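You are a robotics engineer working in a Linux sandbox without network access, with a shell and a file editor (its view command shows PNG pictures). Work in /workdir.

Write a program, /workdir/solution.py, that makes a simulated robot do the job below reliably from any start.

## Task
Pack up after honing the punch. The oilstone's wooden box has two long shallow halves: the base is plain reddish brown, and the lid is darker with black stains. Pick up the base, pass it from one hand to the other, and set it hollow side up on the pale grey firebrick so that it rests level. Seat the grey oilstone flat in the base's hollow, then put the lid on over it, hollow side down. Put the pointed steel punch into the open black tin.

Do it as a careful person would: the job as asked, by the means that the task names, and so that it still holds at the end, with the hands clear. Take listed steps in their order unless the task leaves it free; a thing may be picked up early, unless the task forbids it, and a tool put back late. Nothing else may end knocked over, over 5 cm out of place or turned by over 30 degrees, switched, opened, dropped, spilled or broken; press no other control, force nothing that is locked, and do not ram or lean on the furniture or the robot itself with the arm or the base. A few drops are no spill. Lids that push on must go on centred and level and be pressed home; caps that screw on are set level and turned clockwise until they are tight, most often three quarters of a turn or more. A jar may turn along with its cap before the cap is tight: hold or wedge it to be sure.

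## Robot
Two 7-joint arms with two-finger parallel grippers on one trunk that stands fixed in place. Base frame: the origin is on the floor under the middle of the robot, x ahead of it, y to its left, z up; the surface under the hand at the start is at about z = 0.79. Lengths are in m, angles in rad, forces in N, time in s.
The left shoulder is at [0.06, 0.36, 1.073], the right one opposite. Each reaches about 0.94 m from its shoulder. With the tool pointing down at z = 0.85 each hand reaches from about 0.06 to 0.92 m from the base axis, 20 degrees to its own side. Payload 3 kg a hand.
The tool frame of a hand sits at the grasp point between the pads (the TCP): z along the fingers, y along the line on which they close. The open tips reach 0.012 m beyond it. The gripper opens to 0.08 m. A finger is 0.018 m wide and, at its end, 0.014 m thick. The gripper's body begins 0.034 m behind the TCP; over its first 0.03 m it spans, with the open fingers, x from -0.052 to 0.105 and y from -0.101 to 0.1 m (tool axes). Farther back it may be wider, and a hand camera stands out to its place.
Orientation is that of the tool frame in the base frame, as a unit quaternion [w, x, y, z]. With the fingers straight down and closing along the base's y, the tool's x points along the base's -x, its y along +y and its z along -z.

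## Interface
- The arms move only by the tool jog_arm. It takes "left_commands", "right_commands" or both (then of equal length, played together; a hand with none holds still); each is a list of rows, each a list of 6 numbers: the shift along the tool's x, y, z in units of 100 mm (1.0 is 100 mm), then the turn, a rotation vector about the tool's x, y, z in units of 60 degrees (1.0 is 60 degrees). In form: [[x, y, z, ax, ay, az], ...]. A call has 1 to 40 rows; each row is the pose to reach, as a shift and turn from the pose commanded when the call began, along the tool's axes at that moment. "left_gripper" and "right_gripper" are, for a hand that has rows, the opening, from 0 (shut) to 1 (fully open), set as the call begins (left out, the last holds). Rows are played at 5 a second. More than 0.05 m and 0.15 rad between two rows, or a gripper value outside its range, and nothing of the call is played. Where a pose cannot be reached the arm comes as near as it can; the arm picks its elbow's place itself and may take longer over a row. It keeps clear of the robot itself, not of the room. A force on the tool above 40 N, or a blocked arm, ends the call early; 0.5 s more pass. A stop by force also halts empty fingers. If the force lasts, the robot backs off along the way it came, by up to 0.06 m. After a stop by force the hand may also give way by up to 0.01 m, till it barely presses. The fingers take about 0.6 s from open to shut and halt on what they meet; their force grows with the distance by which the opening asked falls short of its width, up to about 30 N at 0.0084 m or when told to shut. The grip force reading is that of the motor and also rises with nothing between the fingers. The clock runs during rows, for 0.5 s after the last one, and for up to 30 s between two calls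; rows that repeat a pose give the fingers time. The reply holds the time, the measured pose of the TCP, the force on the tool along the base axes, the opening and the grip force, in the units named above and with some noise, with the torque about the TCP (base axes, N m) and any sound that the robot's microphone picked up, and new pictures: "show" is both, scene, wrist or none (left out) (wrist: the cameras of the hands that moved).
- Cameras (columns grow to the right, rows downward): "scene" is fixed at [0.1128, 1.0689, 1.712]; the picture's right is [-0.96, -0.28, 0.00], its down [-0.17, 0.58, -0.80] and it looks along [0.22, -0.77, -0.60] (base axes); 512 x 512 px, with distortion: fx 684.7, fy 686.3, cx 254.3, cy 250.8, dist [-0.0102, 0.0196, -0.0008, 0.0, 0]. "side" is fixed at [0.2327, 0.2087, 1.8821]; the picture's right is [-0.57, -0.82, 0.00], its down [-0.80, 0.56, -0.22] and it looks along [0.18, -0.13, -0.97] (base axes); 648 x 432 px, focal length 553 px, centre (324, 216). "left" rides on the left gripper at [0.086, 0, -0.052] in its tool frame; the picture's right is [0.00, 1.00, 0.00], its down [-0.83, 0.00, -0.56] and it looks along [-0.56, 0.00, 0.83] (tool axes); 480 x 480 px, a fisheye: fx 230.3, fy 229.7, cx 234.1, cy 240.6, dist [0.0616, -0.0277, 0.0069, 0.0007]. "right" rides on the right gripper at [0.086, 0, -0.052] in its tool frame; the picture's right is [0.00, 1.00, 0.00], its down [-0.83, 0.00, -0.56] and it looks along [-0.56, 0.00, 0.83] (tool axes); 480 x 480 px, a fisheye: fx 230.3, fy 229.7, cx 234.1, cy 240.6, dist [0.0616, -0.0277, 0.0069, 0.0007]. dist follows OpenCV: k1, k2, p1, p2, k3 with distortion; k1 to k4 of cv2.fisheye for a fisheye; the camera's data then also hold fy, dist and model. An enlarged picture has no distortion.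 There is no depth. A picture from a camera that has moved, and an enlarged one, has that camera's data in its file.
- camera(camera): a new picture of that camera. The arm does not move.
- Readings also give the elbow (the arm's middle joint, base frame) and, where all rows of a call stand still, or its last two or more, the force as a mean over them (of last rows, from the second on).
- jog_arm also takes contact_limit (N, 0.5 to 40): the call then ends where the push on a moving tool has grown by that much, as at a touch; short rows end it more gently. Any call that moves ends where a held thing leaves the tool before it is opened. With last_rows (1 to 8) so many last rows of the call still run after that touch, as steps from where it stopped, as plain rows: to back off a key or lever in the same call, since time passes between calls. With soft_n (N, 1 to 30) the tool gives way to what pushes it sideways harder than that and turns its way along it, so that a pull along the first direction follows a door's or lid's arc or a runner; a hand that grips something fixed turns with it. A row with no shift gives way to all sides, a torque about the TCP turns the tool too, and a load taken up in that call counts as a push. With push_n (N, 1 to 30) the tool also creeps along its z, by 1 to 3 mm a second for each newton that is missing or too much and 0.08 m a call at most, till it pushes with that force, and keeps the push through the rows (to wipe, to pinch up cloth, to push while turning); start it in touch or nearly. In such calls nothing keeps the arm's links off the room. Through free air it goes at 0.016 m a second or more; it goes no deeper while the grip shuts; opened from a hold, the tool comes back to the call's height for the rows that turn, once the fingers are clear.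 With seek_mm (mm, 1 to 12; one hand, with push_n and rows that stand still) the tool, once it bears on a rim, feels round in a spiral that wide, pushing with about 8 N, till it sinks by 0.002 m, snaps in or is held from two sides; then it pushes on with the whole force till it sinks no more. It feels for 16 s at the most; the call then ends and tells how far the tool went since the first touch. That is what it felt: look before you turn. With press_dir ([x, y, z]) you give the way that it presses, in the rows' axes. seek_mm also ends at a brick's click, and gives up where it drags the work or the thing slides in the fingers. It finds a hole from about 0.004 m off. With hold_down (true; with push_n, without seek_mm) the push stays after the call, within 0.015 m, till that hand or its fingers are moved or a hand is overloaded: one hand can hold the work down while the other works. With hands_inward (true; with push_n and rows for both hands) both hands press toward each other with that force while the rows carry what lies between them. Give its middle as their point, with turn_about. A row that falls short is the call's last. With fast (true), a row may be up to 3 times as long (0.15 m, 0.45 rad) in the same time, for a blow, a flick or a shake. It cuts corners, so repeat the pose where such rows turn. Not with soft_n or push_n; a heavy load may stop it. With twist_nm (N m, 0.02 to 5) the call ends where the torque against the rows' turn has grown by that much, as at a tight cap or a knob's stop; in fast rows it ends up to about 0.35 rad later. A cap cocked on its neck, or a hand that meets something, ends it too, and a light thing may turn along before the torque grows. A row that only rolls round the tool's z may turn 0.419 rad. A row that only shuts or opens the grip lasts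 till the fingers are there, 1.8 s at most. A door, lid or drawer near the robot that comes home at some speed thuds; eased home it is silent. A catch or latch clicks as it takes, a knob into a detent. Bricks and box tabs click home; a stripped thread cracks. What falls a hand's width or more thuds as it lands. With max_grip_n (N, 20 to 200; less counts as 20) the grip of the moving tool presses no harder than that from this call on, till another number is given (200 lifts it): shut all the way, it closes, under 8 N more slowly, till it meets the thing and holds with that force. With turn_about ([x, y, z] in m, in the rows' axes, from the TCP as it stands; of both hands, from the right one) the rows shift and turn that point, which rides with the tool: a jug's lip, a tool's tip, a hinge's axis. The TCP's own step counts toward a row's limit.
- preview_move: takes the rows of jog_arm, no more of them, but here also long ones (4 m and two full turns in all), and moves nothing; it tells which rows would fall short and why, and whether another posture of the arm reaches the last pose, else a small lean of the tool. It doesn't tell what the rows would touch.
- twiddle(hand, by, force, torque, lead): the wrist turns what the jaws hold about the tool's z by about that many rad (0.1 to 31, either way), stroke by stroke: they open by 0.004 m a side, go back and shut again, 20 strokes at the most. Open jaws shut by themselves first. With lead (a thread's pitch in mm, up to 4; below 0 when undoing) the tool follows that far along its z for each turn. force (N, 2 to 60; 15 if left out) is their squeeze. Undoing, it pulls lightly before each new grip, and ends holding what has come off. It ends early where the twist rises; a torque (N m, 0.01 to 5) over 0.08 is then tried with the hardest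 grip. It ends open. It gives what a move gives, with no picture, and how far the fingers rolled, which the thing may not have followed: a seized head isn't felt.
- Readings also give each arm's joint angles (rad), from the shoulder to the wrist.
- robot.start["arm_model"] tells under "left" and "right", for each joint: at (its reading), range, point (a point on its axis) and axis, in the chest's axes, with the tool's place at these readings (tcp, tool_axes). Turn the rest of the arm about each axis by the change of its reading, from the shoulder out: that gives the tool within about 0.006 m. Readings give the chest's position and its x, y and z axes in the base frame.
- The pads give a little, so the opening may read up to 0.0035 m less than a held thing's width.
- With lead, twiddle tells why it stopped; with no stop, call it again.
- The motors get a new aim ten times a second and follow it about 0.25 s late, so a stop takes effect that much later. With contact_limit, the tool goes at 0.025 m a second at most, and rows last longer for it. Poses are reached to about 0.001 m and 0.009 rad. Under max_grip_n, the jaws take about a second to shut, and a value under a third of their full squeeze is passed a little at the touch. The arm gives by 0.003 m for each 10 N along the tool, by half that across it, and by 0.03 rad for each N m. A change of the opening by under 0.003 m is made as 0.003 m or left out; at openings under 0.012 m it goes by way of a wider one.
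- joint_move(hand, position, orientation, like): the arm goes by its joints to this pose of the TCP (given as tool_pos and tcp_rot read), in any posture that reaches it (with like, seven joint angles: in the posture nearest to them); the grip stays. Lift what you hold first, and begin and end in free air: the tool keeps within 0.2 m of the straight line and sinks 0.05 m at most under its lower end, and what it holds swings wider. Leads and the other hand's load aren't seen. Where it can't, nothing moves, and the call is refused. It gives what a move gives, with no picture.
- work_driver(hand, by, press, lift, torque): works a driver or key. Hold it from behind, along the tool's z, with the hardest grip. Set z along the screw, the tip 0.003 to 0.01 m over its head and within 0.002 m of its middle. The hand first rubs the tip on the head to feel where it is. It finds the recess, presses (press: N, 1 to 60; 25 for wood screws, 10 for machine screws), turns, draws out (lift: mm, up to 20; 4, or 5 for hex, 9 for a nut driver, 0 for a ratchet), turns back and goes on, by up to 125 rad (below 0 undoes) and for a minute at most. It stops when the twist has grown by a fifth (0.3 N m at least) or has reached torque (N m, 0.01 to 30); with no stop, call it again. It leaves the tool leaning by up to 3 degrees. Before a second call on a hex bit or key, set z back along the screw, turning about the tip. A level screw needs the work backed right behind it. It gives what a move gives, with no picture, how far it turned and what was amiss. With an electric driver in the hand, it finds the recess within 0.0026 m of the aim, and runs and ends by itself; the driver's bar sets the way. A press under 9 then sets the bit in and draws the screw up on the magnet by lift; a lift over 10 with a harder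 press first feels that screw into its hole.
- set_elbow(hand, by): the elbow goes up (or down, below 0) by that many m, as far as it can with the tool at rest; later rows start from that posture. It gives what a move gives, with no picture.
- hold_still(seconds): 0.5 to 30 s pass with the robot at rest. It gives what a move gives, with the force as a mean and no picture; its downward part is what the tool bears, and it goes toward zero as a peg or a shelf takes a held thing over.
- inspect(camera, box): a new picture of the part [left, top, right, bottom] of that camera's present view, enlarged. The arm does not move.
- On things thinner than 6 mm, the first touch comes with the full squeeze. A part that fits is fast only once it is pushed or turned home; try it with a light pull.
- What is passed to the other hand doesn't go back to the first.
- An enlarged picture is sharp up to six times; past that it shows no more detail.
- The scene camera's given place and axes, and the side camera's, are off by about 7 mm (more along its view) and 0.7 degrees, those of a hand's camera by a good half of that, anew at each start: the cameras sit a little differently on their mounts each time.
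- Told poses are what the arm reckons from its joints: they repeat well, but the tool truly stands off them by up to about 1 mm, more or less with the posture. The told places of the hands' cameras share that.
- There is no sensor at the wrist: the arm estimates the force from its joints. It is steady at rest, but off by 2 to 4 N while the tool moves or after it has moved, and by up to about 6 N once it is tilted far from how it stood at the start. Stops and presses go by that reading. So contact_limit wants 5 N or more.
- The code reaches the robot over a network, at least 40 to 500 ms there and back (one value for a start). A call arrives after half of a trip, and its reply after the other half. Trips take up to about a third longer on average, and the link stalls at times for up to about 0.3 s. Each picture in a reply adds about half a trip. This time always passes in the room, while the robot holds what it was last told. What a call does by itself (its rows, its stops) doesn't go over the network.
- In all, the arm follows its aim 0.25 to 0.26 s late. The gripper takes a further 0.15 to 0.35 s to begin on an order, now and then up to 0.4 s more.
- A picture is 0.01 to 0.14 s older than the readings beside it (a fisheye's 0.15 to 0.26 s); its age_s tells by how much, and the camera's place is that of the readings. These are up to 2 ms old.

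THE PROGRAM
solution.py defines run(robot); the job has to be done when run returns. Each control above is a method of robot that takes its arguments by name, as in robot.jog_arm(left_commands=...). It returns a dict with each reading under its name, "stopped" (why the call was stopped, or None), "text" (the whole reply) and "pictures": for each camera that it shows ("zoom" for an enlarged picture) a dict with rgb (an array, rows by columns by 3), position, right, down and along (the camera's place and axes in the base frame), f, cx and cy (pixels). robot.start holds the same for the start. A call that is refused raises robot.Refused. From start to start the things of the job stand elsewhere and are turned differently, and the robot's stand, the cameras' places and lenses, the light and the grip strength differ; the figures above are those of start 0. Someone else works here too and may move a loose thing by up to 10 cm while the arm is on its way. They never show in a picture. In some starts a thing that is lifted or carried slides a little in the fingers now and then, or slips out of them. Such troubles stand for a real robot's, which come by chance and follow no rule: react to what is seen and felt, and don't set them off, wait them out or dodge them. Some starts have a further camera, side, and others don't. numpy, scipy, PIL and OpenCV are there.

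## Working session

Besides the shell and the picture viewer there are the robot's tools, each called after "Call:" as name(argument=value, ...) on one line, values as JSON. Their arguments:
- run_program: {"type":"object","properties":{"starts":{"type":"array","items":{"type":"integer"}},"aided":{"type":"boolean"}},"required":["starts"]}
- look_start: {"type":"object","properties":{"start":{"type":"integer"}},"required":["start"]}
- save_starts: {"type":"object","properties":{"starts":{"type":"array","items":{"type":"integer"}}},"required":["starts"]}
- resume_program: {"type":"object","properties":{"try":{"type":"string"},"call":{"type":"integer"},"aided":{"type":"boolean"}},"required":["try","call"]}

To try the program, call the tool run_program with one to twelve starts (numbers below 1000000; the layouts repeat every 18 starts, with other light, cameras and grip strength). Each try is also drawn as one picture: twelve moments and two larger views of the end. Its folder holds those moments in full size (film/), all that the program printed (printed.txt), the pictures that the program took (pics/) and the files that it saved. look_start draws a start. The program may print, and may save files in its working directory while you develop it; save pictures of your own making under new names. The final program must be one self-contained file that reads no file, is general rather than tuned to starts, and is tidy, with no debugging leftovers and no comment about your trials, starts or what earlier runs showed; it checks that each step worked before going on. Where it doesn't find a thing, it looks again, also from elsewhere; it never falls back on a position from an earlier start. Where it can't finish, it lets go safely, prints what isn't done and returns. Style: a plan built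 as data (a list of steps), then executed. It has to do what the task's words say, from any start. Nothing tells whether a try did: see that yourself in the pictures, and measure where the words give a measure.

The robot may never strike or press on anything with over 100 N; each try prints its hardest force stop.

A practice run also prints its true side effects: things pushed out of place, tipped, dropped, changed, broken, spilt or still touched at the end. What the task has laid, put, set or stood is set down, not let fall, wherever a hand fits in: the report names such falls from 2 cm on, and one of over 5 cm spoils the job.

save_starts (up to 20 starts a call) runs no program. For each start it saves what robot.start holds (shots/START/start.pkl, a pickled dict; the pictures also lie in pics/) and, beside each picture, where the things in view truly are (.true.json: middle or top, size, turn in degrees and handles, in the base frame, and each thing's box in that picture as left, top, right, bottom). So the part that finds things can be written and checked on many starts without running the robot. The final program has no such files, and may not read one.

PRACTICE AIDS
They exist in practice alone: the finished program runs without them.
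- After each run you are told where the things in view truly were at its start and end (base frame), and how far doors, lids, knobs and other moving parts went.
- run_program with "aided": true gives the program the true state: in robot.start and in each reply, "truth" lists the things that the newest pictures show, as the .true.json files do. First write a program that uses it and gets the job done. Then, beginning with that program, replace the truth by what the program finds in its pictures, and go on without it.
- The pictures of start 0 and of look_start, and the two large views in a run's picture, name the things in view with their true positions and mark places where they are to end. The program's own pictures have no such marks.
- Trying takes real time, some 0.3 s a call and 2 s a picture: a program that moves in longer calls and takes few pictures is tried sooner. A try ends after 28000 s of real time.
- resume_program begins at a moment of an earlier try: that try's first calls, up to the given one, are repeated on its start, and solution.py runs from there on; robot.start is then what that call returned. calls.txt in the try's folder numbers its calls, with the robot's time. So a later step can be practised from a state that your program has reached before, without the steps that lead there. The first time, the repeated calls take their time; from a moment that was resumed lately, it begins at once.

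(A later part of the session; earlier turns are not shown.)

View /workdir/runs/015_start217/film.png

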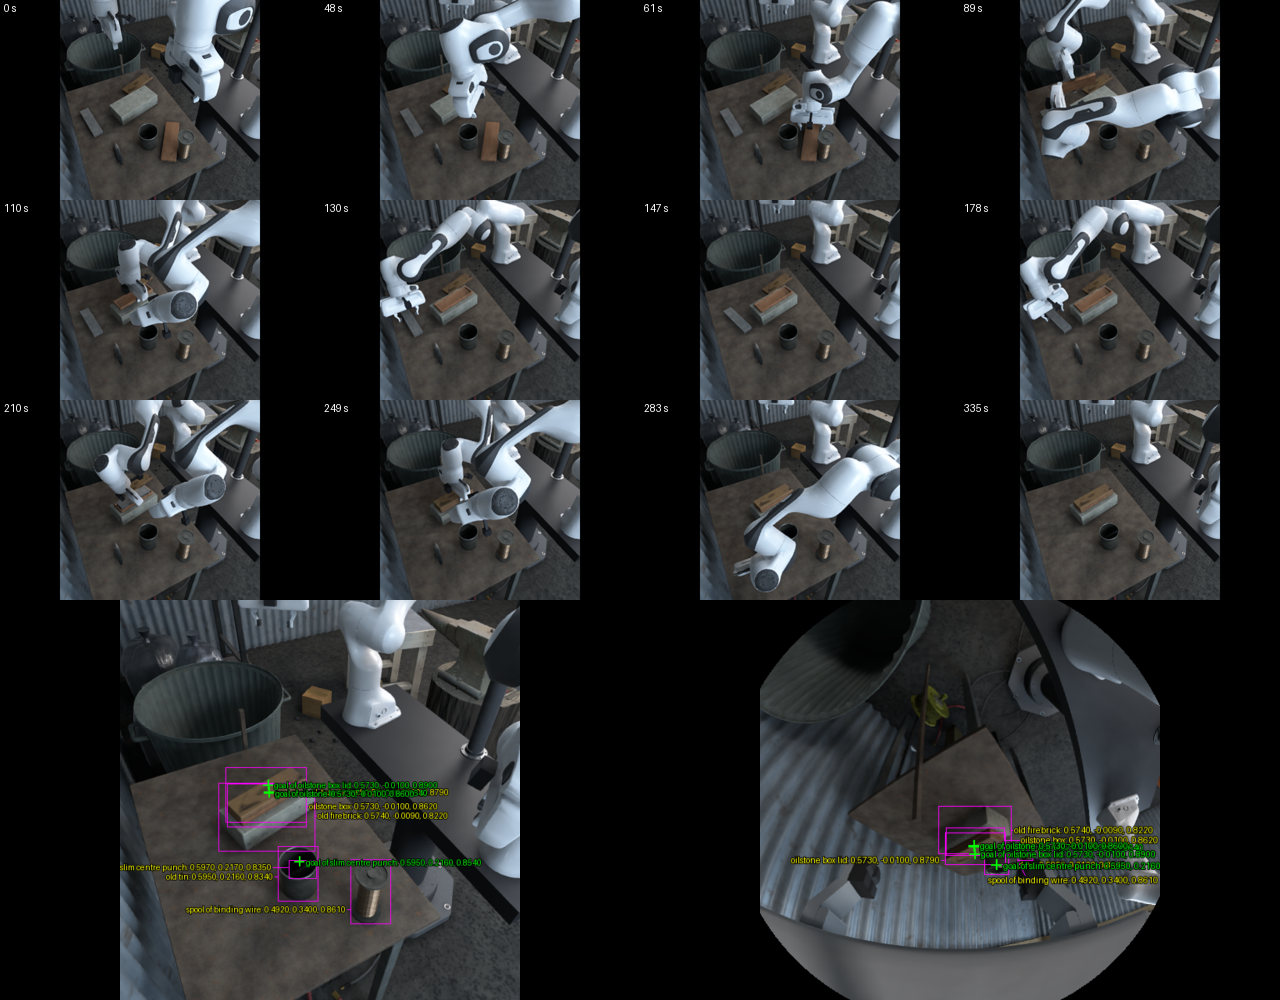

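```bash
cd /workdir && ls runs/015_start217 runs/015_start217/film && cat runs/015_start217/printed.txt && sed -n 50,110p runs/015_start217/calls.txt | cut -c1-160
```

```text
runs/015_start217:
calls.txt
film
film.png
pics
printed.txt
solution.py

runs/015_start217/film:
00_0s.png
01_48s.png
02_61s.png
03_89s.png
04_110s.png
05_130s.png
06_147s.png
07_178s.png
08_210s.png
09_249s.png
10_283s.png
11_335s.png
Trouble with 'seat the oilstone in the base': the stone slipped out of the fingers.
All steps are done.
50 111.4 s jog_arm
51 113.8 s jog_arm
52 113.8 s camera
53 115.8 s jog_arm
54 117.4 s jog_arm
55 117.4 s camera
56 117.6 s camera
57 122.0 s jog_arm
58 127.8 s jog_arm
59 127.8 s camera
60 129.8 s jog_arm
61 131.0 s jog_arm
62 131.1 s camera
63 133.9 s jog_arm
64 133.9 s camera
65 136.2 s jog_arm
66 138.6 s jog_arm
67 138.7 s camera
68 138.8 s camera
69 142.8 s jog_arm
70 147.2 s jog_arm
71 149.8 s jog_arm
72 149.9 s camera
73 152.8 s jog_arm
74 152.8 s camera
75 155.9 s jog_arm
76 156.0 s camera
77 159.1 s jog_arm
78 159.2 s camera
79 168.7 s jog_arm
80 175.6 s jog_arm
81 175.6 s camera
82 177.7 s jog_arm
83 178.9 s jog_arm
84 180.1 s jog_arm
85 180.1 s camera
86 183.0 s jog_arm
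87 183.0 s camera
88 185.3 s jog_arm
89 187.8 s jog_arm
90 187.9 s camera
91 188.0 s camera
92 194.7 s jog_arm
93 197.7 s jog_arm
94 197.8 s camera
95 197.9 s camera
96 200.0 s jog_arm
97 201.2 s jog_arm
98 201.3 s camera
99 201.4 s camera
100 203.4 s jog_arm
101 204.5 s jog_arm
102 205.7 s jog_arm
103 207.9 s jog_arm
104 208.0 s camera
105 210.3 s jog_arm
106 211.9 s jog_arm
107 212.0 s camera
108 212.1 s camera
109 215.7 s jog_arm
110 220.0 s jog_arm
```

```bash
cd /workdir && python3 -c "
from PIL import Image, ImageDraw
import glob
W=Image.new('RGB',(1536,1024))
for i,s in enumerate(range(212,218)):
    f=sorted(glob.glob(f'runs/015_start{s}/film/*.png'))[-1]
    im=Image.open(f).convert('RGB').resize((512,512))
    ImageDraw.Draw(im).text((5,5),str(s),fill=(255,255,0))
    W.paste(im,((i%3)*512,(i//3)*512))
W.save('/tmp/ends_015.png')
" && sed -n 1,60p solution.py && echo ... && tail -n 150 solution.py && grep -niE "start [0-9]|trial|earlier run|debug|todo" solution.py
```

```text
"""Pack up after honing: box base onto the firebrick, oilstone in, lid on, punch into the tin.

The things are found and followed in the pictures of the hands' cameras, by their colours and edges.
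Grasps and ways are chosen by reach and clearance. The plan, at the end of the file, is a list of
steps, each with the check that tells whether it is done.
"""
import collections
import contextlib
import functools
import itertools
from dataclasses import dataclass

import cv2
import numpy as np
from scipy import ndimage
from scipy.spatial.transform import Rotation

HANDS = ("left", "right")
OTHER = {"left": "right", "right": "left"}
SIDE = {"left": 1.0, "right": -1.0}
UP = np.array([0.0, 0.0, 1.0])


class Trouble(Exception):
    """A step did not go as planned."""


class NoWay(Trouble):
    """An arm cannot get to a pose."""


# ---------------------------------------------------------------- poses (4 x 4 matrices)

def pose(position=(0, 0, 0), rotation=np.eye(3)):
    result = np.eye(4)
    result[:3, :3], result[:3, 3] = rotation, position
    return result


def shift(x=0.0, y=0.0, z=0.0):
    return pose((x, y, z))


def turn(axis, degrees):
    i, j = {"x": (1, 2), "y": (2, 0), "z": (0, 1)}[axis]
    c, s = np.cos(np.radians(degrees)), np.sin(np.radians(degrees))
    result = np.eye(4)
    result[i, i], result[i, j], result[j, i], result[j, j] = c, -s, s, c
    return result


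def inverse(frames):
    return np.linalg.inv(frames)


def to_world(frames, points):
    return points @ np.swapaxes(frames[..., :3, :3], -1, -2) + frames[..., None, :3, 3]


def to_local(frame, points):
...
        for _ in range(4):
            held, tin = rig.holds[hand].frame, rig.places["tin"]
            cost, goal, posture = self.planner.stowing(hand, held)
            if not np.isfinite(cost):
                self.lay_aside(hand)
                raise Trouble(f"the {hand} hand cannot bring the {name} into the tin")
            self.travel(hand, shift(z=0.105) @ goal, posture)
            self.stand_by(OTHER[hand], name)
            self.eyes.look(HANDS, [name, "tin"])
            if max(difference(held, rig.holds[hand].frame)[0], difference(tin, rig.places["tin"])[0]) < 0.005:
                break
        if not rig.creep(hand, shift(z=0.006) @ goal) and lowest(name, rig.places[name]) > TABLE_TOP + 0.02:
            rig.move(hand, shift(z=0.11) @ goal)
            raise Trouble(f"the {name} met something on its way into the tin")
        self.eyes.look(HANDS, [])
        if norm((rig.places["tin"] - rig.places[name])[:2, 3]) > HALF["tin"][0]:
            rig.move(hand, shift(z=0.11) @ goal)
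            raise Trouble("the tin has moved")
        gap = lowest(name, rig.places[name]) - TABLE_TOP
        rig.feel(hand, shift(z=-max(0.012, gap - 0.013)) @ rig.tool(hand), 5)
        self.let_go_in_tin(hand)
        self.stowed = self.peer_into_tin(hand)
        if not self.stowed:
            self.clear_hands()
            self.eyes.find(self.tour(), name, 0.65)
            self.stowed = name not in rig.places

    def let_go_in_tin(self, hand):
        """Fingers that are spread against the tin's wall would lift it, so they ease shut again before they rise."""
        rig = self.rig
        del rig.places[rig.holds.pop(hand).name]
        for _ in range(4):
            rig.grip(hand, PUNCH_RELEASE)
            reached = rig.opening(hand)
            rig.grip(hand, reached - 0.0035)
            if reached > PUNCH_RELEASE - 0.0015:
                break
            rig.move(hand, shift(z=0.004) @ rig.tool(hand))
        rig.move(hand, shift(z=0.07) @ rig.tool(hand))

    def peer_into_tin(self, hand):
        """Whether a look from straight above shows something in the tin."""
        cost, goal, posture = self.planner.overlook(hand, self.rig.places["tin"][:3, 3])
        if np.isfinite(cost):
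            with contextlib.suppress(NoWay):
                self.travel(hand, goal, posture)
        view = self.eyes.view(hand)
        self.eyes.study([view], ["tin"])
        self.locate("tin")
        return view.streak_in_tin(self.rig.places["tin"]) > 0.3

    def lay_aside(self, hand):
        """Set what a hand holds down on a free part of the table, or else on what lies below it."""
        rig = self.rig
        cost, goal, posture = self.planner.shelving(hand)
        if np.isfinite(cost):
            with contextlib.suppress(NoWay):
                self.travel(hand, shift(z=0.03) @ goal, posture)
        name = rig.holds[hand].name
        rig.feel(hand, shift(z=TABLE_TOP - 0.005 - lowest(name, rig.places[name])) @ rig.tool(hand), 7)
        self.let_go(hand, shift(z=0.06) @ rig.tool(hand))

    def clear_hands(self):
        for hand in HANDS:
            with contextlib.suppress(Trouble, self.rig.robot.Refused):
                self.park(hand)

    def recover(self, name):
        """After a trouble, bring the empty hands clear and look at everything again."""
        self.clear_hands()
        if name != "table" and not self.rig.holder(name) and self.eyes.fits.get(name, 0) < 0.7:
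            self.rig.places.pop(name, None)
        if self.is_known("table") and len(self.rig.holds) < 2:
            with contextlib.suppress(Trouble, self.rig.robot.Refused):
                self.eyes.study(self.tour(), [thing for thing in THINGS if not (thing == "punch" and self.stowed)])
                if name == "punch" and not self.rig.holds and (not self.is_known(name) or self.eyes.fits[name] < 0.65):
                    self.stowed = self.peer_into_tin("left" if self.rig.places["tin"][1, 3] > 0 else "right")

    def finish(self):
        """Set down whatever is still held, and take the hands away."""
        for hand in list(self.rig.holds):
            with contextlib.suppress(Trouble, self.rig.robot.Refused):
                self.lay_aside(hand)
        self.clear_hands()

    def is_known(self, name):
        return name in self.rig.places

    def is_taken(self, name):
        return self.rig.holder(name) is not None or self.is_home(name)

    def is_passed(self, name):
        return name in self.takers

    def is_seated(self, name):
        off = change_between(self.nearer_seat(name), self.rig.places[name])
        level = abs(off[3]) < 0.08 and abs(off[4]) < 0.03
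        return level and norm(off[:2]) < SEAT_PLAY[name] and -0.0035 < off[2] < 0.0055

    def is_home(self, name):
        if name == "punch":
            return self.stowed
        return (self.is_known(name) and self.is_known(SEATS[name][0]) and not self.rig.holder(name)
                and not self.needs_pass(name) and self.is_seated(name))


# ---------------------------------------------------------------- the plan

@dataclass(frozen=True)
class Step:
    """A skill to use on a thing, and the check that tells whether that is done."""
    text: str
    thing: str
    skill: object
    check: object


PLAN = [
    Step("look over the table", "table", Packer.survey, Packer.is_known),
    Step("pick up the base", "base", Packer.pick_up, Packer.is_taken),
    Step("pass the base to the other hand", "base", Packer.pass_over, Packer.is_passed),
    Step("set the base hollow side up on the firebrick", "base", Packer.set_down, Packer.is_home),
    Step("pick up the oilstone", "stone", Packer.pick_up, Packer.is_taken),
    Step("seat the oilstone in the base", "stone", Packer.set_down, Packer.is_home),
    Step("pick up the lid", "lid", Packer.pick_up, Packer.is_taken),
    Step("put the lid on over the oilstone", "lid", Packer.set_down, Packer.is_home),
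    Step("pick up the punch", "punch", Packer.pick_up, Packer.is_taken),
    Step("put the punch into the tin", "punch", Packer.stow, Packer.is_home),
]
TRIES_A_STEP = 8


def run(robot):
    """Always do the first step whose check fails, so that a mishap leads back to the step that mends it."""
    packer, tries = Packer(robot), collections.Counter()
    while undone := [step for step in PLAN if not step.check(packer, step.thing)]:
        step = undone[0]
        tries[step] += 1
        if tries[step] > TRIES_A_STEP:
            break
        try:
            step.skill(packer, step.thing)
            if not step.check(packer, step.thing):
                raise Trouble("it does not look done")
        except (Trouble, robot.Refused) as trouble:
            print(f"Trouble with '{step.text}': {trouble}.")
            packer.recover(step.thing)
    packer.finish()
    undone = [step.text for step in PLAN if not step.check(packer, step.thing)]
    print("Not done: " + "; ".join(undone) + "." if undone else "All steps are done.")
983:    def trial(self, views, name, frame):
1061:        for frame, support, sought in (self.gauge.trial(views, name, frame) for frame in frames):
```

View /tmp/ends_015.png

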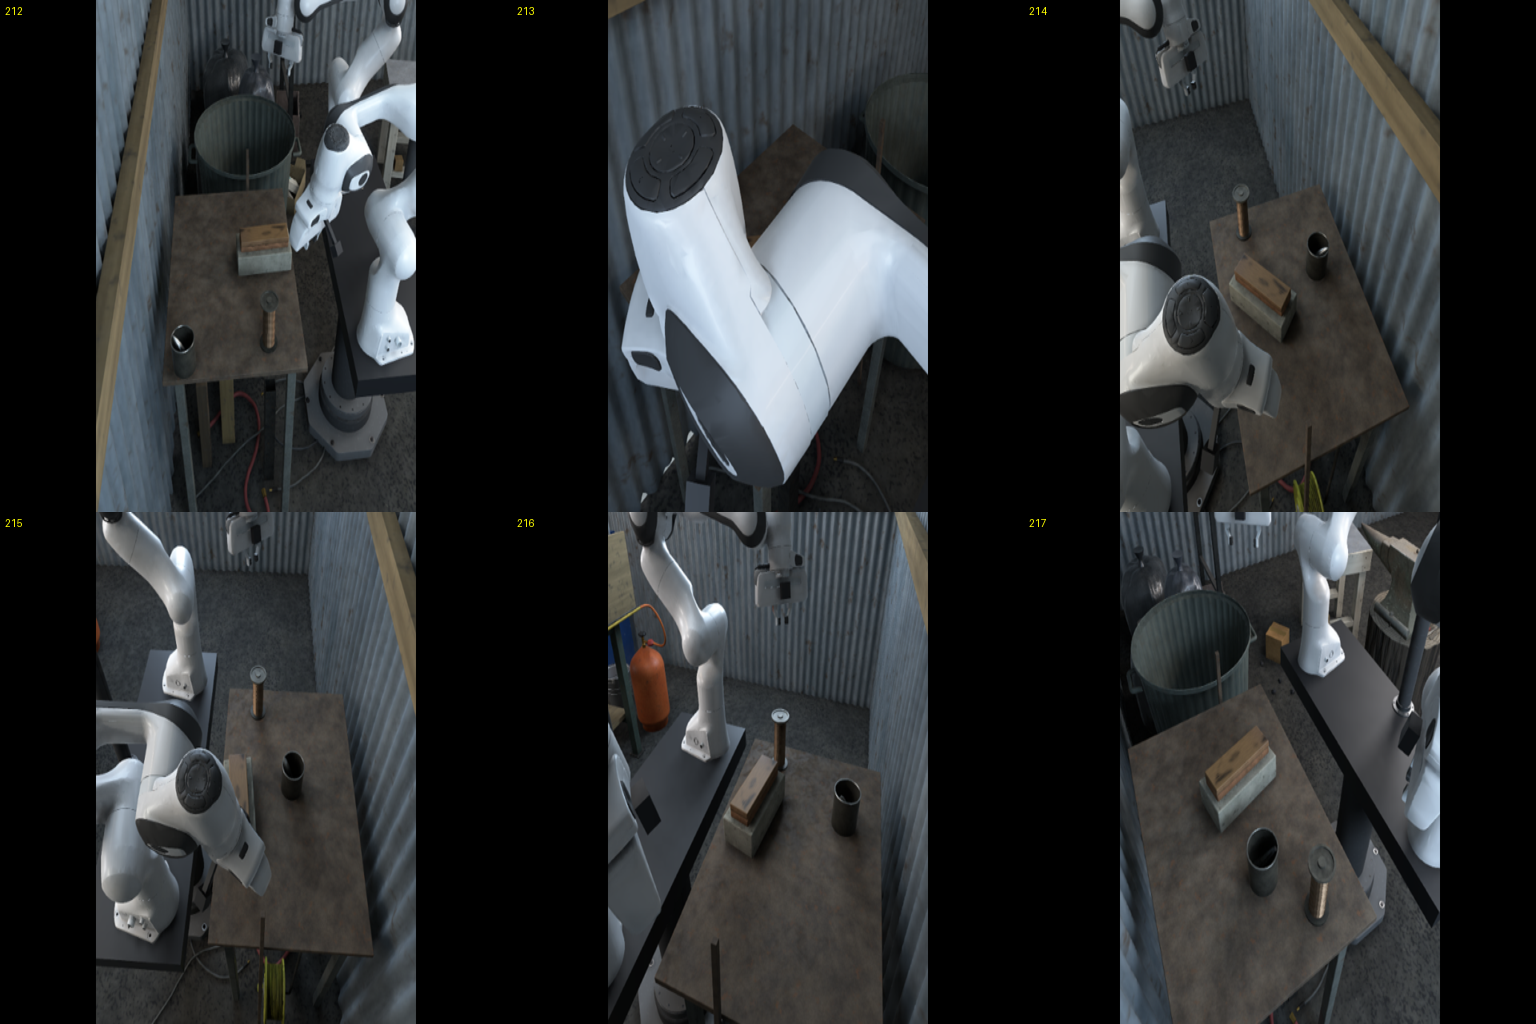

